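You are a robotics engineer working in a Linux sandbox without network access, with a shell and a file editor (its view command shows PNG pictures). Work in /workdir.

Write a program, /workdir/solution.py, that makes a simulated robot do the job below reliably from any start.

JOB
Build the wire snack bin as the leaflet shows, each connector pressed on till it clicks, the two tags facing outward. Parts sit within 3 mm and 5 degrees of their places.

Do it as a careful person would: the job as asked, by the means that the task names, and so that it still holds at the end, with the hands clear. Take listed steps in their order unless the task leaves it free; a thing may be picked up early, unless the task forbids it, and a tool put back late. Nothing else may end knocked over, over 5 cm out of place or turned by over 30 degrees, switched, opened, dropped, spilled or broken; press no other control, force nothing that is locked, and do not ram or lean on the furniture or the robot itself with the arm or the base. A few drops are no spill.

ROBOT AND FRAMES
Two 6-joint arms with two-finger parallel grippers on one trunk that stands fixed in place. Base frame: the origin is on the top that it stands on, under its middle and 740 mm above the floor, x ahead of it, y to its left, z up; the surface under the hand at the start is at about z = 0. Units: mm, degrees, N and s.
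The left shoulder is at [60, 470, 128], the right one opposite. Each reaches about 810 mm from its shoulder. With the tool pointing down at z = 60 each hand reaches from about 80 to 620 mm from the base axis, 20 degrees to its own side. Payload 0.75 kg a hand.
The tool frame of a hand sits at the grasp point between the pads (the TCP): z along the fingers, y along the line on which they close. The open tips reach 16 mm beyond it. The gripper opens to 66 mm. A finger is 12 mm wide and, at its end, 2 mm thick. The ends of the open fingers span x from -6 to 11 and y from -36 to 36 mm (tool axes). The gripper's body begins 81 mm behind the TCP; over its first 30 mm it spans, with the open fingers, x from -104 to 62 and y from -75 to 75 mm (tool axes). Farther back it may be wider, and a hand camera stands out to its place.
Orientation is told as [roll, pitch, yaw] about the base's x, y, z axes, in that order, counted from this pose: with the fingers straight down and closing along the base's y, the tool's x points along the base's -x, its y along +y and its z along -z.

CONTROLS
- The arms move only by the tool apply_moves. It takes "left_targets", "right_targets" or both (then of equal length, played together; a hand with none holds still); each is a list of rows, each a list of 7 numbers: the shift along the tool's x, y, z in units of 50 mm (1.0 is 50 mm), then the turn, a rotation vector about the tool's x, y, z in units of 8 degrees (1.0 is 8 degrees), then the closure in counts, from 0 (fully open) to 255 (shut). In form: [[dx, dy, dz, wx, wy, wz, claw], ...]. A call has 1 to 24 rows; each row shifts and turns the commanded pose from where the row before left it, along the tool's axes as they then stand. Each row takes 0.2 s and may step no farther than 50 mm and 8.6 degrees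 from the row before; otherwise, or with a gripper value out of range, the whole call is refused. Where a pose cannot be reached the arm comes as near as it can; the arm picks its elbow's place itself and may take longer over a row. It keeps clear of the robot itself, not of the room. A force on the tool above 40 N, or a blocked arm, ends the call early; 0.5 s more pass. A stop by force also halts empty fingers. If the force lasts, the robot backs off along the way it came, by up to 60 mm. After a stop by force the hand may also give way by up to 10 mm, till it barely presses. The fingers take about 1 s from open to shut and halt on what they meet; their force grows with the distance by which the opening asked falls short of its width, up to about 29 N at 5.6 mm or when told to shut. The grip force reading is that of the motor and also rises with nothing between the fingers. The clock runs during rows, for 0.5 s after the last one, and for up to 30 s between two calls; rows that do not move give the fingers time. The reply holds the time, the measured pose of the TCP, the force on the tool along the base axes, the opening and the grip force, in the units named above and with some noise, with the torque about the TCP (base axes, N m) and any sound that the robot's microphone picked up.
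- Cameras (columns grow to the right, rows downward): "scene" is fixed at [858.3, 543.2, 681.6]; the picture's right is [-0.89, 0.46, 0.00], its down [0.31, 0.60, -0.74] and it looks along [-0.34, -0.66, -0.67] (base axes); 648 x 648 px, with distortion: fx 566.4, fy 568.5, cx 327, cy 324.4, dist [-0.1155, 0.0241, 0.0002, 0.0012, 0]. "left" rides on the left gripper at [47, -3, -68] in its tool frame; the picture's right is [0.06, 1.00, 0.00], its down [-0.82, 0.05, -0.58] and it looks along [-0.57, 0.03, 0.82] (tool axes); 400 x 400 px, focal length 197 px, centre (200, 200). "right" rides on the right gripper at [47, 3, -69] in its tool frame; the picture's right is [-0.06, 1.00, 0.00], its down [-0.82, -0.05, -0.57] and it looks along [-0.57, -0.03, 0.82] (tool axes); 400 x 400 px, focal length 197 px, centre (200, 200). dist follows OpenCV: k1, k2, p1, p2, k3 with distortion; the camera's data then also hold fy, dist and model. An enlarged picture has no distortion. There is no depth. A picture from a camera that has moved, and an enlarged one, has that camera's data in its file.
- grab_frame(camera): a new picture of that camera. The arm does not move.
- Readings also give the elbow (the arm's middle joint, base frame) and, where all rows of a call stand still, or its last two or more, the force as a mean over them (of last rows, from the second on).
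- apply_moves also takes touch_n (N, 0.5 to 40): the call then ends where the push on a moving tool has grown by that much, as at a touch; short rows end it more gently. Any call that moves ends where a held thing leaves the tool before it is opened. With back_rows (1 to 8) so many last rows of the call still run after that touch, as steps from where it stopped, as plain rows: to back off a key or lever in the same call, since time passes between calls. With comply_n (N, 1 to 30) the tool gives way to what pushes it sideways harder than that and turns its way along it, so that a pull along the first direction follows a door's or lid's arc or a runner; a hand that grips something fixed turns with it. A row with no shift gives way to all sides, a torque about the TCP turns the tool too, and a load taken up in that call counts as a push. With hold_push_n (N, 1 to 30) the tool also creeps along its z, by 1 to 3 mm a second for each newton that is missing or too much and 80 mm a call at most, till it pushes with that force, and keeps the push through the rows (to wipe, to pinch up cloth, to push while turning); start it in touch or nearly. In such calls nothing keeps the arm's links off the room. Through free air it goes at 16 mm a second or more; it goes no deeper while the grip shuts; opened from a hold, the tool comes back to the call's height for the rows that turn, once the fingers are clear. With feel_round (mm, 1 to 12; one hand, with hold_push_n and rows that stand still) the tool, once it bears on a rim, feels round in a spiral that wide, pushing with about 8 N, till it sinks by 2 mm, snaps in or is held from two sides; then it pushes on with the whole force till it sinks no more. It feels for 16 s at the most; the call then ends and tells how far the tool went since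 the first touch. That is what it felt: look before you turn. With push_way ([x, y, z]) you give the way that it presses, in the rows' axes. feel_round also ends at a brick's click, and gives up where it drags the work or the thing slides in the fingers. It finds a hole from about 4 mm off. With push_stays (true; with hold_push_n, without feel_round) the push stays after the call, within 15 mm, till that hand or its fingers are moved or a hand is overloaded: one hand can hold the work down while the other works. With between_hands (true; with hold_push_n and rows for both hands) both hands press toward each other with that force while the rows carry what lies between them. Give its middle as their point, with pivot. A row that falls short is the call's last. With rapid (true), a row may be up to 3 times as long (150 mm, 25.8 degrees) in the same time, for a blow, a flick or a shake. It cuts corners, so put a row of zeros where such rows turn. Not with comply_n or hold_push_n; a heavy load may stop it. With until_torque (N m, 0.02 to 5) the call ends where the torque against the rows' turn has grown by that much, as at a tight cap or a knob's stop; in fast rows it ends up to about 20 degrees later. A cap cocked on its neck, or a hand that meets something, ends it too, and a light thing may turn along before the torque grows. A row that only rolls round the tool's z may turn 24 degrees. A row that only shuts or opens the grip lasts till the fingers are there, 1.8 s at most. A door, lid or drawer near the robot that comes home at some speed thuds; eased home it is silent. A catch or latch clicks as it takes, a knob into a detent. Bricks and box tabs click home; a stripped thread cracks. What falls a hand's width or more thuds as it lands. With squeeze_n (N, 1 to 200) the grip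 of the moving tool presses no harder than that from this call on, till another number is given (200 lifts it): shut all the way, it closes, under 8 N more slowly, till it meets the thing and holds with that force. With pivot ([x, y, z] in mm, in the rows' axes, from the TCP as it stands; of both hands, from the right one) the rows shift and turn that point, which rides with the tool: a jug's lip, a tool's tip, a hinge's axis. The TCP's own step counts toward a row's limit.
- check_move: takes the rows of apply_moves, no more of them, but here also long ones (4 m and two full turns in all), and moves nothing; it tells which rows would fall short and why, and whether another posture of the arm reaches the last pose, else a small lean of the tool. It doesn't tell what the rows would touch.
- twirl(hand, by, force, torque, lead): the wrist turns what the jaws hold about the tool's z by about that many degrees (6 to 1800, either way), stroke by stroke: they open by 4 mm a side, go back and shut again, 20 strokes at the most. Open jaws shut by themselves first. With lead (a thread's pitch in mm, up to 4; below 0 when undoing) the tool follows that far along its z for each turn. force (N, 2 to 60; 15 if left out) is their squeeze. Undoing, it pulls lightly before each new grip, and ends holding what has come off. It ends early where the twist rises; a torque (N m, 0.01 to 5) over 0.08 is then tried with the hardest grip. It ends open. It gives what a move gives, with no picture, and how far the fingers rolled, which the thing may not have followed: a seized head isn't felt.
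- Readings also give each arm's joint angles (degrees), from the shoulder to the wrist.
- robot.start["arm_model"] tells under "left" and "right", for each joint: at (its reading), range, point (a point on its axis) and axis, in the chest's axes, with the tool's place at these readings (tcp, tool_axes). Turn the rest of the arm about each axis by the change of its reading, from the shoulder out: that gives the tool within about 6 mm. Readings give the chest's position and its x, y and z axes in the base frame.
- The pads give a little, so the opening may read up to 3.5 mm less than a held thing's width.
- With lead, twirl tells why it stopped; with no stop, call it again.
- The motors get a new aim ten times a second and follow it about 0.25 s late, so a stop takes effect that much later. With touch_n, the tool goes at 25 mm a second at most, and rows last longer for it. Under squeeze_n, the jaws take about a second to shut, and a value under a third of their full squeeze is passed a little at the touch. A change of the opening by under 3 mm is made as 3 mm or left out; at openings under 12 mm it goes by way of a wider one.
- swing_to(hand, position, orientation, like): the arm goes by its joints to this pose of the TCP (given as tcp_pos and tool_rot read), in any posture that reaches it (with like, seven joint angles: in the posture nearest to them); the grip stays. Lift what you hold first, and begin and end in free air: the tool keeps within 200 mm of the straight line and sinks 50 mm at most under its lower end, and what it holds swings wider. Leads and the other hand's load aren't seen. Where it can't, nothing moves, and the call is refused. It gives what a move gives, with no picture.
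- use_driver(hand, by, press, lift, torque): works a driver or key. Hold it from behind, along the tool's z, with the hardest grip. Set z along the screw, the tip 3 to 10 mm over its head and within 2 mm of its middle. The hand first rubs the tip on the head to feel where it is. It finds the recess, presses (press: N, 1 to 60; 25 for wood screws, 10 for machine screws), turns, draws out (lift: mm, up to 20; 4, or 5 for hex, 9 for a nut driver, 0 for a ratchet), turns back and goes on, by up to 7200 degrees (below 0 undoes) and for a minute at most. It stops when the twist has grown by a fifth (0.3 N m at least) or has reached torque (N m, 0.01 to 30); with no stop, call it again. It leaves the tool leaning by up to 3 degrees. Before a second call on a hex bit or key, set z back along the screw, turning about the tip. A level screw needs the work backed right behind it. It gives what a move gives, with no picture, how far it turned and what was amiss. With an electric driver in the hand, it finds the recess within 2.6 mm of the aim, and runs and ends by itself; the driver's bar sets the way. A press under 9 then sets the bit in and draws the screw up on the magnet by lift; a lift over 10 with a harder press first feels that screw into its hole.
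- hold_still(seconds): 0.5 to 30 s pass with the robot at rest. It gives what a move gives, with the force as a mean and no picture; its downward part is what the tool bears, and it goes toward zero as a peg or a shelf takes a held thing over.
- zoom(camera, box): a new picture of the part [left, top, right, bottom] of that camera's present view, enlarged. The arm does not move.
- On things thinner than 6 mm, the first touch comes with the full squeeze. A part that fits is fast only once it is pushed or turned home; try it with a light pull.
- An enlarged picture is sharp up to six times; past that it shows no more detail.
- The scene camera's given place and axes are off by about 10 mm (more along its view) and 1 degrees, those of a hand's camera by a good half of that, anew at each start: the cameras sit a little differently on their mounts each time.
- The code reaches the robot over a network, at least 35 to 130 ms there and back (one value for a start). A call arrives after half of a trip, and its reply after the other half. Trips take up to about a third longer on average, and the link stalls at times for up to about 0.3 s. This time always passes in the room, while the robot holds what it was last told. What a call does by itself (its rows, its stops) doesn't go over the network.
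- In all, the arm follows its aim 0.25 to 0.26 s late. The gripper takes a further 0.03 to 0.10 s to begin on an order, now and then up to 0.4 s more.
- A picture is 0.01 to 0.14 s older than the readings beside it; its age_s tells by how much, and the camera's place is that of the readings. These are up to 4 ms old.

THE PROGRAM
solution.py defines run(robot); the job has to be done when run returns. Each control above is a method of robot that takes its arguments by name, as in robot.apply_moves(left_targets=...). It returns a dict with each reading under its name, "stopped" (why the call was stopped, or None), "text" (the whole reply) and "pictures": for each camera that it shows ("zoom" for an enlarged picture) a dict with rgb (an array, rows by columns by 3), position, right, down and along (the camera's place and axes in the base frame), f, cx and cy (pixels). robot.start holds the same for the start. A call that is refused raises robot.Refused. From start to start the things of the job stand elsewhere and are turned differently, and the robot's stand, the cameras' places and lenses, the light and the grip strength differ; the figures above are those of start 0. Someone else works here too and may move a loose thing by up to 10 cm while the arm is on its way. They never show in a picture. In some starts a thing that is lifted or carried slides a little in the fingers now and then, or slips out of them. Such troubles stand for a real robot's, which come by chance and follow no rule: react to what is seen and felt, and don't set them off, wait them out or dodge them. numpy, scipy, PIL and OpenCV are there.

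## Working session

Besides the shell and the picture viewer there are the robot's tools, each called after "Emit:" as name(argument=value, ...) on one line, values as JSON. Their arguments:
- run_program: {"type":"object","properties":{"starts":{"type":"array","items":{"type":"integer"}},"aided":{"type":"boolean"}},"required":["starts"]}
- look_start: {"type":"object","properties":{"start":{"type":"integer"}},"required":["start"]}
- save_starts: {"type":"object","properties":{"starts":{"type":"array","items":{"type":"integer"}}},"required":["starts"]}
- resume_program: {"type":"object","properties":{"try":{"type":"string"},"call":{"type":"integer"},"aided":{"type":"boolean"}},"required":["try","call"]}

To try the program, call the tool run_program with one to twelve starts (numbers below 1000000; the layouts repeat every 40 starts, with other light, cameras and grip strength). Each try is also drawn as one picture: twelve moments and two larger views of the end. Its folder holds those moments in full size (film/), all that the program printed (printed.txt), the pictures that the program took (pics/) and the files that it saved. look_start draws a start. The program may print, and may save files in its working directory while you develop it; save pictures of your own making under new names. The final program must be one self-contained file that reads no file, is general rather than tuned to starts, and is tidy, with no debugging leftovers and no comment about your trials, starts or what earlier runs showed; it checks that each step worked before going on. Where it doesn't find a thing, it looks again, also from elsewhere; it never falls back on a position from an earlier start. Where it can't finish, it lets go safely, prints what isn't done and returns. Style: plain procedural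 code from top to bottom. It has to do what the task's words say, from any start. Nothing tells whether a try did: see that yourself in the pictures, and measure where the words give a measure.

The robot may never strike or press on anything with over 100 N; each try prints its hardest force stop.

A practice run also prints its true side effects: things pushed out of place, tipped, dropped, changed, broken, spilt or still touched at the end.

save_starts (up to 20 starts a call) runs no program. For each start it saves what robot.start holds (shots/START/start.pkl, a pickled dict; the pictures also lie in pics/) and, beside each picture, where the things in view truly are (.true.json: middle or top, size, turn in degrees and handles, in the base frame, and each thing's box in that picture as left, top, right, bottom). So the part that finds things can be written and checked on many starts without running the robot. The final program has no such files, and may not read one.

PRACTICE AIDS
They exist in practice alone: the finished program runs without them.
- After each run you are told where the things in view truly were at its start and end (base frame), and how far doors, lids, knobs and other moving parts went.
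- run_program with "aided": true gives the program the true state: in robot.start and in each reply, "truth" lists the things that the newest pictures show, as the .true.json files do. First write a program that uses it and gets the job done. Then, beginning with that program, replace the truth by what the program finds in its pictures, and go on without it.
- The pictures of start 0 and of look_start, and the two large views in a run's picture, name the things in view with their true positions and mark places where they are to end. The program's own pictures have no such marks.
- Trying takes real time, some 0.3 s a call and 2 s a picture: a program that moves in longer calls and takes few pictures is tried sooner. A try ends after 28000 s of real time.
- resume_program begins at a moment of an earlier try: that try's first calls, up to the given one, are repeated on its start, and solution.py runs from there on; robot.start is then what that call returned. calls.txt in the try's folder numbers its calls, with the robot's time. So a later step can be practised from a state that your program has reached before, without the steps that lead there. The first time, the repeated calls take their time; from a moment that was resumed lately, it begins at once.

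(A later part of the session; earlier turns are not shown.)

```bash
cd /workdir; cat src/f_find.py
```

```text
# ------------------------------------------------------------------ finding the things

BIG = ("floor", "rack", "board", "leaflet")
UP_ON_BIN = 95.0  # a small part above this height hangs or lies on the grids
TAG_STANCES = ([shift(z=z) @ spin(0, side) for z in (5.5, 14.5) for side in (-90, 90)] + [shift(z=30), shift(z=36)]
               + [shift(z=12) @ spin(0, -90 + lean) for lean in (-16, 16)]
               + [shift(z=22) @ spin(1, side) for side in (-90, 90, 180)])
CONNECTOR_STANCES = np.array([shift(z=10), shift(z=19)]
                             + [shift(z=16.5) @ spin(2, a) @ spin(0, 22) for a in range(0, 360, 45)]
                             + [shift(z=19) @ spin(2, a) @ spin(0, 90) for a in range(0, 180, 15)])
CELLS = np.array([shift(22.4 * x, 0, 22.4 * z) for x in (0, -1, 1) for z in (0, -1, 1)])


def outlooks(room, middle, half):
    """Views of a part of the table: first from the scene camera, then from the hands."""
    yield look(room, "scene", middle, half)
    for arm in sorted(room.arms.values(), key=lambda arm: length(middle - SHOULDER[arm.side])):
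        options = viewpoints(room, arm, middle, min(half + 100, 350), min(half + 220, 500))
        for q in options[:2] if arm.held is None else ():
            park(room, other_arm(room, arm))
            travel(room, arm, q, FULL_OPENING)
            yield look(room, arm.side, middle, half)


def search(room, view, thing, turns, middle, half, heights=(0,), doubt=RESTING):
    """Tries a big thing at its likeliest places in a view and leaves it at the best; gives how well it fits."""
    marks = marks_of(room, thing)
    if len(marks) > 300:
        marks = marks[(marks[:, RADIUS] != 1) & ((marks[:, RADIUS] == 0) | (marks[:, 2] > 70) | (marks[:, 2] < 3))]
    stances = [shift(z=z) @ spin(2, turned) for turned in turns for z in heights]
    tried = []
    taken = solids_of([other for other in others(room, thing) if other.base is None and other.kind in BIG])
    for rank, T in enumerate(sweep(view, marks[::1 + len(marks) // 200], stances, middle, half, 2.5, 5)):
        move_thing(room, thing, T)
        shown, share = fit(room, [view], [thing], [doubt], (5, 3, 1.5))[0]
        has_room = gaps(taken, np.r_[T[:2, 3], 10, 0], table=False) > 8
        tried.append((has_room * shown * share ** 2 * (1 - 0.04 * rank), share * min(shown / 40, 1), thing.pose))
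    log("search", thing.kind, view.camera, [(round(n), s, brief(T)[[0, 1, 2, 5]]) for n, s, T in tried[:3]])
    _, share, T = max(tried, key=lambda each: each[0])
    move_thing(room, thing, T)
    return share


def find_big(room, thing, turns, middle, half, enough, **how):
    for view in outlooks(room, middle, max(half) + 60):
        if search(room, view, thing, turns, middle, half, **how) > enough:
            return view
    raise Setback(f"the {thing.kind} is not to be seen")


def first_free(room, thing, shifts):
    """The thing's pose after the first of the shifts that leaves it sunk neither into the table nor into a board."""
    poses = pose(p=shifts) @ thing.pose
    supports = solids_of(things_of(room, "board") + things_of(room, "rack") + [room.floor])
    supports = [column[supports[0][:, 2, 3] < BOARD_TOP + 4] for column in supports]
    return poses[np.argmax(gaps(supports, moved_balls(poses, thing.shape.balls)).min(axis=1) > -0.7)]


def lower_onto(room, thing, eye):
    """One picture leaves the distance open: a thing that is not up on the bin goes along the line of sight till it
    rests on something."""
    sight = thing.pose[:3, 3] - eye
    if thing.pose[2, 3] < UP_ON_BIN:
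        thing.pose = first_free(room, thing, np.outer(np.arange(2, 45, 0.5) - thing.pose[2, 3], sight / sight[2]))


def fit_connector(room, views, connector, doubt):
    """Fits first its rims, then which end has the slots and how they are turned. The end that faces the last
    camera looks the same if it slants the other way, so that is tried too, and so is standing level."""
    first, eye, tried = connector.pose, views[-1].pose[:3, 3], []
    end = min(carry(first, [10 * EZ, -10 * EZ]), key=lambda point: length(point - eye))
    mirrored = pose(turn(math.pi * unit(end - eye)), end) @ pose(p=-end) @ first
    for connector.pose in (first, mirrored, pose(p=end - 10 * EZ)):
        for view in views:
            view.pose = view.taken_at
        lower_onto(room, connector, eye)
        align(room, views[:-1], connector)
        fit(room, views, [connector], [(*doubt, 0.1)], (6, 3, 1.5))
        for T in connector.pose @ spin(0, (0, 180)):
            connector.pose = best_pose(room, views, connector, T @ spin(2, np.arange(-45, 45, 2.0)))
            shown, share = fit(room, views, [connector], [(*doubt, 3)], (1.5, 1))[0]
            tried.append((shown * (share - 0.7) + 3 * connector.pose[2, 2], shown, share, connector.pose))
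    log("   flips", [t[:3] for t in tried])
    _, shown, share, connector.pose = max(tried, key=lambda each: each[0])
    return shown, share


def find_connectors(room, view, middle, half):
    """Adds the loose connectors that a view shows and that are not known yet: round grey things, once the picture
    is rid of wires and slots."""
    width = int(6 * project(view, middle)[1]) | 1
    kernel = cv2.getStructuringElement(cv2.MORPH_ELLIPSE, (width, width))
    rgb = cv2.morphologyEx(view.rgb, cv2.MORPH_CLOSE, kernel)
    plain = SimpleNamespace(**{**vars(view), "logs": np.log(rgb + 12), "maps": {}})
    shade = (rgb / view.white).mean(axis=2)
    grey = (shade > 0.1) & (shade < 0.95) & (np.ptp(rgb / view.white, axis=2) < 0.3 * shade)
    marks = SHAPES["connector"].marks
    rims = marks[(marks[:, FACE_A] != marks[:, FACE_B]).any(axis=1)]
    for T in sweep(plain, rims, CONNECTOR_STANCES, middle, (half, half), 1.6, 30, cv2.erode(grey.astype(np.uint8), kernel, iterations=3)):
        known = solids_of(others(room, *things_of(room, "board"), *things_of(room, "rack"), *things_of(room, "tag")))
        if missing(room, "connector") and gaps(known, np.r_[T[:2, 3], 10, 0], table=False) > 8:
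            connector = new_thing("connector", T)
            rim = fit(room, [plain], [connector], [(5, 5, 3, 5, 5, 0.1)], (5, 3, 1.5))[0][1]
            if rim > 0.35:
                connector.pose = T
                shown, share = fit_connector(room, [view], connector, (5, 5, 3, 5, 5))
                lower_onto(room, connector, view.pose[:3, 3])
                log("connector?", rim, shown, share, brief(connector.pose))
                if shown > 30 and share > 0.68:
                    room.things.append(connector)


def open_table(view, things):
    """Where the view shows the table with neither the robot nor one of these things in the way."""
    pixels = np.stack(np.meshgrid(*[np.linspace(0, view.size - 1, 80)] * 2), axis=-1)
    far = free_sight(view.pose[:3, 3], rays_through(view, pixels).reshape(-1, 3), solids_of(things, opaque_only=True), view.robot)
    free = np.isinf(far).reshape(80, 80) & (np.abs(spot_at(view, pixels, 0) - WORK_MIDDLE)[..., :2] < WORK_HALF + 70).all(axis=-1)
    return cv2.resize(free.astype(np.float32), view.gray.shape) > 0.99


def stray_wires(room, view, scale, grid):
    """The view's maps of dark lines, without the wires of other things."""
    maps = line_maps(view, True, scale).astype(np.float32) * open_table(view, [])
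    known = np.vstack([moved_wires(thing.pose, thing.shape.wires) for thing in others(room, grid)])
    ways = map_cells(view, (known[:, :3] + known[:, 3:6]) / 2, unit(known[:, 3:6] - known[:, :3]))[0]
    for way, lines in enumerate(maps):
        alike = wire_picture(view, known[(ways - way + 3) % TURNS < 7])
        lines *= cv2.dilate(alike, np.ones((int(5 * scale) | 1,) * 2, np.uint8)) == 0
    return maps


def grid_guesses(room, view, grid, pixel):
    """The likeliest ways in which a fallen grid lies or leans whose middle the view shows near that pixel."""
    marks, guesses = grid.shape.marks[1::3], []
    R = np.vstack([Rotation.from_quat(room.chance.normal(size=(7000, 4))).as_matrix(),
                   about(2, np.arange(0, 90, 2)) @ about(0, 90)])
    poses = pose(R, spot_at(view, pixel, 8 + 56 * (np.abs(R[:, 2, 0]) + np.abs(R[:, 2, 2]))))
    scale = project(view, spot_at(view, pixel, 40))[1]
    maps = np.pad(stray_wires(room, view, scale, grid), ((0, 0), (150, 150), (150, 150)))
    ways, rows, columns = map_cells(view, carry(poses, marks[:, AT]), marks[:, ALONG] @ np.swapaxes(R, 1, 2))
    cells = np.ravel_multi_index((ways, rows + 150, columns + 150), maps.shape)
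    slides = np.round(scale * np.stack(every(*[np.arange(-35, 36, 2.5)] * 2), axis=1)).astype(int)
    scores = np.array([maps.take(cells + right + down * maps.shape[2]).sum(axis=1) for right, down in slides])
    poses[:, :3, 3] = spot_at(view, pixel + slides[scores.argmax(axis=0)], poses[:, 2, 3])
    scores = scores.max(axis=0) * np.minimum(np.abs(R[:, :, 1] @ rays_through(view, pixel)), 0.5)  # edge on, any dark line fits
    for _ in range(6):
        guesses.append(poses[np.argmax(scores)])
        scores[np.min([apart(T, poses)[1] for T in guesses[-1] @ grid.shape.alike], axis=0) < 12] = -np.inf
    return guesses


def place_grid(room, views, grid, guesses):
    """Fits a fallen grid from each of the guesses; the views after the first tell how far away it is."""
    tried, eye = [], views[0].pose[:3, 3]
    for grid.pose in guesses:
        for view in views:
            view.pose = view.taken_at
        for _ in range(2):
            fit(room, views[:1], [grid], [(12, 12, 12, 6, 6, 6)], (4, 2))
            grid.pose = best_pose(room, views[:1], grid, grid.pose @ CELLS)
        if len(views) > 1:
            sight = np.outer(np.arange(-60, 61, 2), unit(grid.pose[:3, 3] - eye))
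            slides = sight[:, None] + np.outer((-5, -2.5, 0, 2.5, 5), unit(np.cross(sight[0], grid.pose[:3, 3] - views[1].pose[:3, 3])))
            grid.pose = best_pose(room, views[1:], grid, pose(p=slides.reshape(-1, 3)) @ grid.pose)
            align(room, views, grid)
        shown, share = fit(room, views, [grid], [LOOSE], (4, 2, 1.2))[0]
        sunk = max(-moved_balls(grid.pose, grid.shape.balls)[:, 2].min() - 10, 0)
        tried.append((shown * (share - 0.6) - sunk, shown, share, grid.pose))
    log("grid?", [(*t[:3], brief(t[3])) for t in sorted(tried, key=lambda t: -t[0])[:3]])
    _, shown, share, grid.pose = max(tried, key=lambda each: each[0])
    return shown > 60 and share > 0.75


def find_grid(room, view):
    """Adds a grid that has slipped into the rack or onto a seat, or one that lies where the view shows unknown wires."""
    grid = new_thing("grid", np.eye(4))
    match_views(room, [view], room.floor)
    places = [(slot, room.rack, None) for slot in room.rack.pose @ RACK_SLOTS]
    places += [(room.floor.pose @ seat.place, room.floor, seat) for seat in room.seats if seat.kind == "grid"]
    for grid.pose, base, seat in places:
        if min(apart(grid.pose, each.pose)[0] for each in things_of(room, "grid")) > 20:
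            shown, share = fit(room, [view], [grid], [IN_RACK], (3, 1.5))[0]
            if shown > 25 and share > 0.8:
                grid.base, grid.seat = base, seat
                return room.things.append(grid)
    scale = project(view, spot_at(view, view.centre, 0))[1]
    stray = stray_wires(room, view, scale, grid).max(axis=0) > 0.15
    wiry = cv2.GaussianBlur(stray * np.where(open_table(view, room.things), 1.0, 0.4), (0, 0), 25 * scale)
    for _ in range(3):
        _, most, _, pixel = cv2.minMaxLoc(wiry)
        cv2.circle(wiry, pixel, int(60 * scale), 0, -1)
        log("wiry", most, spot_at(view, np.array(pixel), 30))
        if most > 0.05:
            spot = spot_at(view, np.array(pixel), 30)
            close = look(room, view.camera, spot, 140)
            if place_grid(room, [close], grid, grid_guesses(room, close, grid, project(close, spot)[0])):
                return room.things.append(grid)


def body_and_ink(view, word, scale):
    """Where a picture shows the tag, and how much like lettering it looks there."""
    if (word, "ink") not in view.maps:
        coloured, kernel = (tint(view, word) > 0.5).astype(np.uint8), np.ones((int(3.5 * scale) | 1,) * 2, np.uint8)
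        body = cv2.morphologyEx(coloured, cv2.MORPH_CLOSE, kernel, iterations=3)
        shade = view.logs.mean(axis=2)
        strokes = cv2.morphologyEx(shade, cv2.MORPH_CLOSE, kernel) - cv2.morphologyEx(shade, cv2.MORPH_OPEN, kernel)
        ink = cv2.blur(np.clip((strokes - 0.06) / 0.1, 0, 1) * cv2.erode(body, kernel), kernel.shape)
        view.maps[word, "ink"] = body, ink
    return view.maps[word, "ink"]


def tag_scores(room, views, tag, poses):
    """How well the tag's outline and lettering, at each of the poses, agree with the views."""
    boxes = tag.shape.solids + [LETTERING]
    solids = [(poses[:, None] @ np.array([box.pose for box in boxes])).reshape(-1, 4, 4),
              np.tile([box.half for box in boxes], (len(poses), 1)), np.zeros(4 * len(poses), bool)]
    total = np.zeros(len(poses))
    for view in views:
        middle, scale = project(view, np.median(poses[:, :3, 3], axis=0))
        pixels = middle + scale * np.stack(np.meshgrid(*[np.linspace(-39, 39, 32)] * 2), axis=-1)
        body, ink = body_and_ink(view, tag.word, scale)
        body, ink = sample(body, pixels).ravel() > 0, sample(ink, pixels).ravel()
        eye, rays = view.pose[:3, 3], rays_through(view, pixels.reshape(-1, 2))
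        free = np.where(body, np.inf, free_sight(eye, rays, solids_of(others(room, tag), opaque_only=True), view.robot))
        own = depths(solids, eye, rays).reshape(len(poses), 4, -1)
        hit = own[:, :3].min(axis=1) < free
        letters = hit & body & (own[:, 3] < own[:, :3].min(axis=1))
        total += ((hit & body).sum(1) + 1 + letters @ (2 * ink - 0.8)) / ((hit | body).sum(1) + 1)
    return total / len(views)


def patches(view, word):
    """Pixels in the middle of the patches that have the tag's colour and about its size, largest first."""
    _, _, stats, _ = cv2.connectedComponentsWithStats((tint(view, word) > 0.5).astype(np.uint8))
    middles = stats[1:, :2] + stats[1:, 2:4] / 2
    spots = spot_at(view, middles, 20)
    areas = stats[1:, 4] / project(view, spots)[1] ** 2
    fitting = (areas > 200) & (areas < 3200) & (np.abs(spots - WORK_MIDDLE)[:, :2] < WORK_HALF + 40).all(axis=1)
    return middles[fitting][np.argsort(-areas[fitting])]


def match_views(room, views, thing):
    """Brings the views into line with each other on a big thing, if they show it well."""
    known = thing.pose
    shown, share = locate(room, views, thing, (6, 6, 6, 0.5, 0.5, 1.5))
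    log("  match", thing.kind, shown, share, thing.pose[:3, 3] - known[:3, 3])
    if shown > 25 and share > 0.45:
        for view in views:
            view.taken_at = view.pose
    else:
        move_thing(room, thing, known)


def place_tag(room, views, tag, pixel):
    """Works out how the tag hangs, stands or lies whose middle the first view shows at that pixel."""
    board = things_of(room, "board")[0]
    hooks = HOOKS[length(carry(board.pose, HOOKS[:, :3, 3]) - spot_at(views[0], pixel, 40)) < 30]
    if len(hooks):
        match_views(room, views, board)
    poses = (spin(2, np.arange(0, 360, 12.0))[:, None] @ np.array(TAG_STANCES)).reshape(-1, 4, 4)
    poses[:, :3, 3] = spot_at(views[0], pixel, poses[:, 2, 3])
    starts, scores = [(board.pose @ hook, IN_RACK) for hook in hooks], tag_scores(room, views, tag, poses)
    if tag.pose[2, 3] > UP_ON_BIN:
        starts.append((tag.pose, LOOSE))
    for _ in range(7):
        starts.append((poses[np.argmax(scores)], LOOSE))
        scores[apart(starts[-1][0], poses)[1] < 30] = -1
    tried = []
    for tag.pose, doubt in starts:
        for view in views:
            view.pose = view.taken_at
        fit(room, views, [tag], [doubt], (6, 3, 1.5) if doubt is LOOSE else (3, 1.5))
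        if len(views) == 1 and doubt is LOOSE:
            lower_onto(room, tag, views[0].pose[:3, 3])
        tried.append((tag_scores(room, views, tag, tag.pose[None])[0] + 0.05 * (doubt is IN_RACK), tag.pose))
    log("tag?", tag.word, [(s, brief(T)) for s, T in sorted(tried, key=lambda pair: -pair[0])[:3]])
    score, tag.pose = max(tried, key=lambda pair: pair[0])
    return score


def find_tag(room, view, word):
    """Adds the tag, if it is not known and the view shows it."""
    for pixel in patches(view, word)[:3] if all(thing.word != word for thing in room.things) else ():
        spot, tag = spot_at(view, pixel, 20), new_thing("tag", np.eye(4), word)
        close = look(room, view.camera, spot, 60)
        if place_tag(room, [close], tag, project(close, spot)[0]) > 0.66:
            room.things.append(tag)
            return
```

```bash
cd /workdir; cat src/i_act.py
```

```text
# ------------------------------------------------------------------ looking closely

HELD = {"grid": (5, 1.5, 5, 2.5, 5, 2.5), "connector": (2, 2, 2, 0.7, 0.7, 1.2), "tag": (4, 4, 4, 5, 5, 5)}
AT_REST = {"grid": (5, 5, 5, 3, 3, 3), "connector": (6, 6, 3, 3, 3, 3), "tag": (5, 5, 5, 4, 4, 4)}
SPAN = {"grid": 100, "connector": 55, "tag": 60}  # how much of the surroundings a close look takes in
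ENOUGH = {"grid": 0.7, "connector": 0.5, "tag": 0.4}  # the share of a part's marks that has to fit
LOOK_ALIKES = {"grid": CELLS[1:], "connector": spin(0, [180]), "tag": SQUARE_TURNS[1:]}
FACES = {  # points, with their normals, that tell the most about a part's pose
    "grid": np.array([(x, 0, z, 0, y, 0) for x in (-56, 0, 56) for z in (-56, 0, 56) for y in (-1, 1)]),
    "connector": np.array([(*(19 * out + z * EZ), *out) for out in about(2, (0, 90, 180, 270))[..., 0] for z in (-5, 3)]),
    "tag": np.array([(x, 6 * y, z, 0, y, 0) for x in (-20, 20) for z in (-18, 18) for y in (-1, 1)]
                    + [(23 * x, 0, 15, x, 0, 0) for x in (-1, 1)] + [(x, 0, 22, 0, 0, 1) for x in (-20, 20)])}


def views_of(room, arm, middle, half):
    """Pictures of a spot: from this hand, the scene camera and the other hand, as far as they face it."""
    return [look(room, camera, middle, half) for camera in (arm.side, "scene", other_arm(room, arm).side)
            if unit(carry(inverse(eye_of(room, camera)), middle))[2] > 0.72]


def fits(thing, shown, share):
    return shown >= 15 and share >= ENOUGH.get(thing.kind, 0.6)


def confirm(thing, shown, share):
    log("  seen", thing.kind, shown, share, brief(thing.pose), true_of(thing))
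    if not fits(thing, shown, share):
        raise Setback(f"the {thing.kind} is not where it should be")


def go_and_see(room, thing):
    """Takes the nearest empty hand to where its camera sees the most of the thing's faces."""
    middle, holder = thing.pose[:3, 3], holder_of(room, thing)
    arm = min(room.arms.values(), key=lambda arm: (arm.held is not None, length(middle - SHOULDER[arm.side])))
    if holder is None:
        park(room, other_arm(room, arm))
    near = 85 + SPAN[thing.kind] + 70 * (holder is not None)
    options = viewpoints(room, arm, middle, near, near + 130, 2000)
    if len(options):
        points, normals = carry(thing.pose, FACES[thing.kind][:, :3]), FACES[thing.kind][:, 3:] @ thing.pose[:3, :3].T
        solids, balls = solids_of(others(room, thing), opaque_only=True), robot_balls(other_arm(room, arm))
        seen = np.array([np.clip((unit(eye - points) * normals).sum(axis=1), 0, 0.75) @ in_sight(eye, points, solids, balls)
                         for eye in carry(forward(arm.side, options), arm.mount[:3, 3])])
        cost = np.abs(options - arm.q).max(axis=1) / 100 - 8 * seen / max(seen.max(), 1)
        log("  vantage", len(options), seen.max(), seen[np.argmin(cost)])
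        travel(room, arm, options[np.argmin(cost + room.chance.uniform(0, room.unrest, len(cost)))], FULL_OPENING)
    return arm


def inspect(room, thing):
    """A close look tells how a loose part lies."""
    arm = go_and_see(room, thing)
    views = [look(room, camera, thing.pose[:3, 3], SPAN[thing.kind] * (1.3 if thing.kind == "grid" else 1))
             for camera in (arm.side, "scene")]
    if thing.kind == "connector":
        shown, share = fit_connector(room, views, thing, (6, 6, 6, 6, 6))
        found = shown > 15 and share > 0.7
    elif thing.kind == "grid":
        known = thing.pose
        found = any(place_grid(room, pair, thing, [known] + grid_guesses(room, pair[0], thing, project(pair[0], known[:3, 3])[0]))
                    for pair in (views[::-1], views))
    else:
        found = any(place_tag(room, views, thing, pixel) > 0.85 - room.unrest / 25 for pixel in patches(views[0], thing.word)[:1])
    log("  inspected", thing.kind, found, brief(thing.pose), true_of(thing))
    if not found:
        forget(room, thing)
        raise Setback(f"the {thing.kind} is not where it should be")


def ways_to_slide(arm):
    """How a held part may have moved: between the pads, and a grid also round a wire that they pinch."""
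    pads = arm.tool @ shift(z=PAD)
    x, z, swung = every(np.arange(-12, 13, 2), np.arange(-12, 13, 2), np.arange(-40, 41, 2.5))
    ways = [pose(about(1, swung), np.c_[x, 0 * x, z])]
    for wire in arm.grip[:3, :3].T[::2] if arm.held.kind == "grid" else ():
        ways.append(pose(Rotation.from_rotvec(np.outer(np.arange(-25, 25, 0.5), wire), degrees=True).as_matrix()))
    return [pads @ way @ inverse(pads) for way in ways]


def gauge(room, arm, views, also=()):
    """Measures how the part lies in the fingers, and where the things in `also` stand. If it is not as it was,
    the ways in which it may have slid are tried; a grid may be a whole cell off, the others another way round."""
    thing, enough = arm.held, ENOUGH[arm.held.kind]
    for each in also:
        confirm(each, *locate(room, views, each))
    for view in views:
        view.doubt = view.doubt * (1 if also or view.camera == views[0].camera else 3)
    posed = [thing, *also, *views]
    first, trials = [each.pose for each in posed], []

    def adopt(poses):
        for each, T in zip(posed, poses):
            move_thing(room, each, T)

    def attempt(T, handicap, aligned=False):
        adopt([T] + first[1:])
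        if aligned:
            align(room, views, thing)
        for reaches in ((5, 2.5, 1.2), (2, 1.2)):
            shown, share = fit(room, views, [thing, *also], [HELD[thing.kind]] + [RESTING] * len(also), reaches)[0]
        likeness = 150 * tag_scores(room, views, thing, thing.pose[None])[0] if thing.kind == "tag" else 0
        trials.append((shown * (share - enough) + likeness - handicap, shown, share, [each.pose for each in posed]))
        trials.sort(key=lambda trial: -trial[0])

    def in_doubt():
        return trials[0][2] < enough + 0.2

    attempt(first[0], 0)
    if in_doubt() and not also:
        attempt(first[0], 3, aligned=True)
    if in_doubt():
        adopt(first)
        for slides in 2 * ways_to_slide(arm):
            thing.pose = best_pose(room, views, thing, slides @ thing.pose)
        attempt(thing.pose, 6, aligned=not also)
    for T in trials[0][3][0] @ LOOK_ALIKES[thing.kind] if in_doubt() or thing.kind == "tag" else ():
        attempt(T, 13, aligned=not also)
    _, shown, share, poses = trials[0]
    adopt(poses)
    log("  trials", len(trials), [t[:3] for t in trials[:3]], "grip change", step_of(inverse(arm.grip) @ inverse(arm.tool) @ thing.pose) / TO_RADIANS, [step_of(inverse(v.taken_at) @ v.pose)[:3] for v in views])
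    confirm(thing, shown, share)
    arm.grip = inverse(arm.tool) @ thing.pose
    if apart(first[0], thing.pose)[1] > 15:
        raise Setback(f"the {thing.kind} has turned in the fingers")


# ------------------------------------------------------------------ handling the parts

EMPTY = 0.3  # below this opening there is nothing between the fingers
LET_GO_WITHIN = {"grid": (2.3, 2.3, 3, 2.5), "connector": (2.3, 2.3, 9, 8), "tag": (1.4, 3.5, 9, 8)}  # x, y, z, angle
SEATED_WITHIN = {"grid": (3.8, 2.8, 4.5), "connector": (2.8, 10.8, 12.5), "tag": (2.5, 2.8, 4.5)}  # aside, above, angle


def pinch(room, thing, hold):
    """The last stretch to a grasp, along the fingers; then they shut."""
    arm, T = hold.arm, thing.pose @ hold.tool
    way = T[:3, 2]
    glide(room, arm, T @ shift(z=-24))
    settle(room, arm, T @ shift(z=-16), way, across=1.2, along=4)
    if ease_to(room, arm, T @ shift(z=-hold.sink / 2), way, step=6) > 3:
        raise Setback(f"the {arm.side} hand meets something")
    settle(room, arm, T @ shift(z=-hold.sink / 2), way, across=1.0, along=1.5, tries=4)
    if hold.sink:
        ease_to(room, arm, T @ shift(z=hold.sink), way, step=2.5, limit=4)
        relax(room, arm)
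    set_fingers(room, arm, 0)
    log("  shut", arm.width, "for", hold.width, miss(arm, T, ORIGIN))
    if arm.width < EMPTY or abs(arm.width - hold.width) > 2.5:
        raise Setback(f"the fingers do not have the {thing.kind} as they should")


def take_hold(room, thing, hold):
    pinch(room, thing, hold)
    x, _, z = (inverse(hold.arm.tool) @ thing.pose @ hold.tool)[:3, 3]
    hold.arm.held, hold.arm.grip = thing, shift(x, 0, z) @ inverse(hold.tool)
    thing.base = thing.seat = None


def let_go(room, arm, opening):
    relax(room, arm)
    arm.held = None
    set_fingers(room, arm, opening)
    glide(room, arm, arm.tool @ shift(z=-18))
    glide(room, arm, arm.tool @ shift(z=18 - BACK_OFF))


def pick_up(room, thing, step):
    arm = step.arm
    park(room, other_arm(room, arm))
    travel(room, arm, joints_for(arm.side, thing.pose @ step.tool @ shift(z=-BACK_OFF)), step.opening)
    views = views_of(room, arm, thing.pose[:3, 3], SPAN[thing.kind])
    if thing.base is room.rack:
        confirm(room.rack, *locate(room, views, room.rack))
        confirm(thing, *fit(room, views, [thing, room.rack], [IN_RACK, RESTING], (2, 1.2))[0])
    else:
        confirm(thing, *locate(room, views, thing, AT_REST[thing.kind]))
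    take_hold(room, thing, step)
    if ease_to(room, arm, shift(z=LIFT) @ arm.tool, EZ, step=12, near=3, limit=14) > 8:
        raise Setback(f"the {thing.kind} does not come free")


def hand_over(room, thing, step):
    giver = holder_of(room, thing)
    taker = other_arm(room, giver)
    park(room, taker)
    travel(room, giver, joints_for(giver.side, step.place @ inverse(giver.grip)))
    views = views_of(room, go_and_see(room, thing), thing.pose[:3, 3], SPAN[thing.kind])
    gauge(room, giver, views)
    travel(room, taker, joints_for(taker.side, thing.pose @ step.next.tool @ shift(z=-BACK_OFF)), step.next.opening)
    gauge(room, giver, views_of(room, taker, thing.pose[:3, 3], SPAN[thing.kind]) + views[:1])
    take_hold(room, thing, step.next)
    let_go(room, giver, step.opening)
    park(room, giver)


def put_down(room, thing, step):
    arm, T = step.arm, step.place @ inverse(step.arm.grip)
    park(room, other_arm(room, arm))
    travel(room, arm, joints_for(arm.side, shift(z=LIFT) @ T))
    gauge(room, arm, views_of(room, arm, thing.pose[:3, 3], SPAN[thing.kind]))
    T = step.place @ inverse(arm.grip)
    glide(room, arm, shift(z=12) @ T)
    ease_to(room, arm, shift(z=-0.5) @ T, -EZ, step=4, limit=4)
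    let_go(room, arm, step.opening)


def roomy_approach(room, arm, T):
    """Joint angles a little above T, to the side that has the most room."""
    ways = np.vstack([about(2, np.arange(0, 360, 30)) @ (34, 0, 22), 40 * EZ])
    q = joints_for(arm.side, pose(p=np.array([0.3, 0.65, 1])[:, None, None] * ways) @ T, joints_for(arm.side, T))
    cost = posture_cost(q).max(axis=0)
    fair = np.isfinite(cost)
    if not fair.any():
        raise Setback(f"the {arm.side} arm cannot reach that far")
    cost[fair] -= np.minimum(clearance(room, arm, q[:, fair], bulk(arm)), 24).sum(axis=0) / 6
    return q[-1, np.argmin(cost)]


def off_seat(room, thing, seat):
    """Shift (the floor's axes) and angle between a part and its seat."""
    _, wide = apart(room.floor.pose @ seat.place @ thing.shape.alike, thing.pose)
    return carry(inverse(room.floor.pose), thing.pose[:3, 3]) - seat.place[:3, 3], wide.min()


def fit_in(room, thing, step):
    """Lowers the part onto its seat. A tag comes from outside and leans its long leg on the wire, which leads it."""
    arm, floor, drop, is_tag = step.arm, room.floor, DROP[thing.kind], thing.kind == "tag"
    place = inverse(floor.pose) @ shift(z=-drop) @ step.place

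    def tool_at(height, inward=0.0):
        return floor.pose @ shift(0, inward * is_tag, height) @ place @ inverse(arm.grip)

    def check():
        middle = thing.pose[:3, 3] - 25 * EZ * (thing.kind == "grid")
        gauge(room, arm, views_of(room, arm, middle, SPAN[thing.kind] + 15), [floor])
        return carry(inverse(arm.tool), thing.pose[:3, 3] - 56 * EZ * (thing.kind == "grid"))

    def lower(lean):
        """Where a connector's slots miss the wires, it is twisted to and fro."""
        grip = arm.grip
        for twist in (0, 3, -3, -6, 6) if thing.kind == "connector" else (0, 0):
            arm.grip = grip @ spin(2, twist)
            left = ease_to(room, arm, tool_at(drop - 1, lean), -EZ, lowest, step=2.5, limit=6)
            log("  twist", twist, left)
            if left > 0.7:
                relax(room, arm)
            if left < 3:
                return
        arm.grip = grip

    park(room, other_arm(room, arm))
    travel(room, arm, roomy_approach(room, arm, tool_at(HOVER, -6)))
    watcher = go_and_see(room, thing)
    lowest = check()
    for lean in (1.5, 3.0, 4.0):
        glide(room, arm, tool_at(HOVER + 2, -6))
        settle(room, arm, tool_at(HOVER, -6), -EZ, lowest, across=1.0)
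        lowest = check()
        settle(room, arm, tool_at(HOVER - 2, lean), -EZ, lowest)
        lower(lean)
        lowest = check()
        off, angle = off_seat(room, thing, step.seat)
        if is_tag and off[2] < 9 and abs(off[0]) > 1:
            settle(room, arm, tool_at(drop - 1), -EZ, lowest, tries=4)
            lowest = check()
            off, angle = off_seat(room, thing, step.seat)
        log("  lowered", off, angle)
        if (np.abs(off) < LET_GO_WITHIN[thing.kind][:3]).all() and angle < LET_GO_WITHIN[thing.kind][3]:
            let_go(room, arm, step.opening)
            thing.pose, thing.base, thing.seat = floor.pose @ place, floor, step.seat
            check_seated(room, [thing], arm, SPAN[thing.kind] + 15)
            return park(room, watcher)
        ease_to(room, arm, shift(z=HOVER - off[2]) @ arm.tool, EZ, step=8, near=2)
    raise Setback(f"the {thing.kind} does not go onto its seat")


def misplaced(room, parts, arm, half):
    """Those of the parts that pictures from where the arms stand do not show on their seats."""
    views = views_of(room, arm, np.mean([part.pose[:3, 3] for part in parts], axis=0), half)
    confirm(room.floor, *locate(room, views, room.floor))
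    wrong = []
    for part in parts:
        part.pose = room.floor.pose @ part.seat.place
        shown, share = fit(room, views, [part, room.floor], [(2, 2, 3, 2, 2, 2), RESTING], (4, 2, 1.2))[0]
        off, angle = off_seat(room, part, part.seat)
        log("  seated", part.kind, shown, share, off, angle, true_of(part))
        if not fits(part, shown, share) or np.greater([length(off[:2]), off[2], angle], SEATED_WITHIN[part.kind]).any():
            wrong.append(part)
    return wrong


def check_seated(room, parts, arm, half):
    """A part that does not seem to sit right gets two more looks from close by, and then counts as loose."""
    for part in misplaced(room, parts, arm, half) if parts else ():
        if all(misplaced(room, [part], go_and_see(room, part), SPAN[part.kind] + 15) for _ in range(2)):
            part.base = part.seat = None
            raise Setback(f"a {part.kind} does not sit right")


def straighten(room, grid):
    """A grid may lean in its slots so far that no connector goes over it; a pinch sets it upright."""
    grasps, seat = SimpleNamespace(**vars(grasps_for(room, "grid"))), grid.seat
    grasps.cost = np.where(grasps.sink > 0, np.inf, grasps.cost)
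    _, arm, number = best_hold(room, grasps, [room.floor.pose @ seat.place], 0, [grid])
    if arm is not None:
        hold = hold_of(grasps, arm, number)
        log("STEP straighten", arm.side, brief(hold.tool))
        park(room, other_arm(room, arm))
        travel(room, arm, joints_for(arm.side, room.floor.pose @ seat.place @ hold.tool @ shift(z=-BACK_OFF)), hold.opening)
        confirm(room.floor, *locate(room, views_of(room, arm, grid.pose[:3, 3], SPAN["grid"] + 15), room.floor))
        grid.pose = room.floor.pose @ seat.place
        pinch(room, grid, hold)
        let_go(room, arm, hold.opening)
        check_seated(room, [grid], arm, SPAN["grid"] + 15)


def press_home(room, connector):
    """Presses on a connector, over the grids that carry it, harder and harder till it clicks."""
    options, place = grasps_for(room, "press"), connector.seat.place
    spot = shift(*(-5.5 * np.sign(place[:2, 3])), 10) @ place
    _, arm, number = best_hold(room, options, [room.floor.pose @ spot], LIFT)
    if arm is None:
        raise Setback("no hand reaches the connector's top")
    tool = spot @ shift(z=-PRESS_GAP) @ options.pose[number]
    tip = carry(inverse(tool), spot[:3, 3])
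    park(room, other_arm(room, arm))
    travel(room, arm, joints_for(arm.side, shift(z=LIFT) @ room.floor.pose @ tool))
    if misplaced(room, [connector], arm, SPAN["connector"] + 15):
        raise Setback("the connector does not sit right")
    T, clicks = room.floor.pose @ tool, room.clicks
    glide(room, arm, shift(z=14) @ T)
    settle(room, arm, shift(z=10) @ T, -EZ, tip, across=1.0)
    ease_to(room, arm, shift(z=-4) @ T, -EZ, tip, step=3, limit=4)
    try:
        for force in (10, 14, 17, 20, 23, 26, 29, 31, 33, 35, 36):
            if room.clicks == clicks and length(miss(arm, T, tip)[:2]) < 8:
                push(room, arm, T, -force * EZ)
                log("  push", force, arm.force, miss(arm, T, tip))
    finally:
        connector.clicked = room.clicks > clicks
    relax(room, arm)
    glide(room, arm, shift(z=LIFT) @ arm.tool)
    if not connector.clicked:
        raise Setback("the connector does not click")


def bring(room, thing, seat):
    """Takes a part to its seat, hold by hold."""
    actions = {"pick": pick_up, "hand over": hand_over, "put down": put_down, "fit": fit_in}
    for _ in range(9):
        if holder_of(room, thing) is None and thing.base is None:
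            inspect(room, thing)
        step = plan(room, thing, seat)
        log("STEP", step.action, thing.kind, step.arm.side)
        try:
            actions[step.action](room, thing, step)
        except Setback:
            room.failed.append((thing.kind, step.node))
            raise
        if thing.seat is seat:
            return
    raise Setback(f"the {thing.kind} does not get to its seat")


def slide_floor(room, goal):
    """Takes the floor by a foot and slides it to the goal."""
    floor, grasps, start = room.floor, grasps_for(room, "connector"), room.floor.pose
    feet = [shift(x, y, 12) for x, y in FEET]
    options = [best_hold(room, grasps, [start @ foot, goal @ foot], 10) for foot in feet]
    best = np.argmin([option[0] + abs(x) / 200 for option, (x, _) in zip(options, FEET)])
    _, arm, number = options[best]
    if arm is None:
        raise Setback("no hand reaches a foot of the floor")
    hold = hold_of(grasps, arm, number)
    hold.tool = feet[best] @ hold.tool
    log("STEP slide", arm.side, FEET[best], brief(start @ hold.tool))
    park(room, other_arm(room, arm))
    travel(room, arm, joints_for(arm.side, start @ hold.tool @ shift(z=-BACK_OFF)), hold.opening)
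    confirm(floor, *locate(room, views_of(room, arm, carry(start, feet[best][:3, 3] / 2), 150), floor))
    pinch(room, floor, hold)
    grasped = arm.tool
    for share in (0.25, 0.5, 0.75, 1):
        glide(room, arm, blend(start, goal, share) @ inverse(start) @ grasped)
    move_thing(room, floor, pose(goal[:3, :3], goal[:3, 3] + (floor.pose - start)[:3, 3]))
    let_go(room, arm, hold.opening)
    park(room, arm)
```

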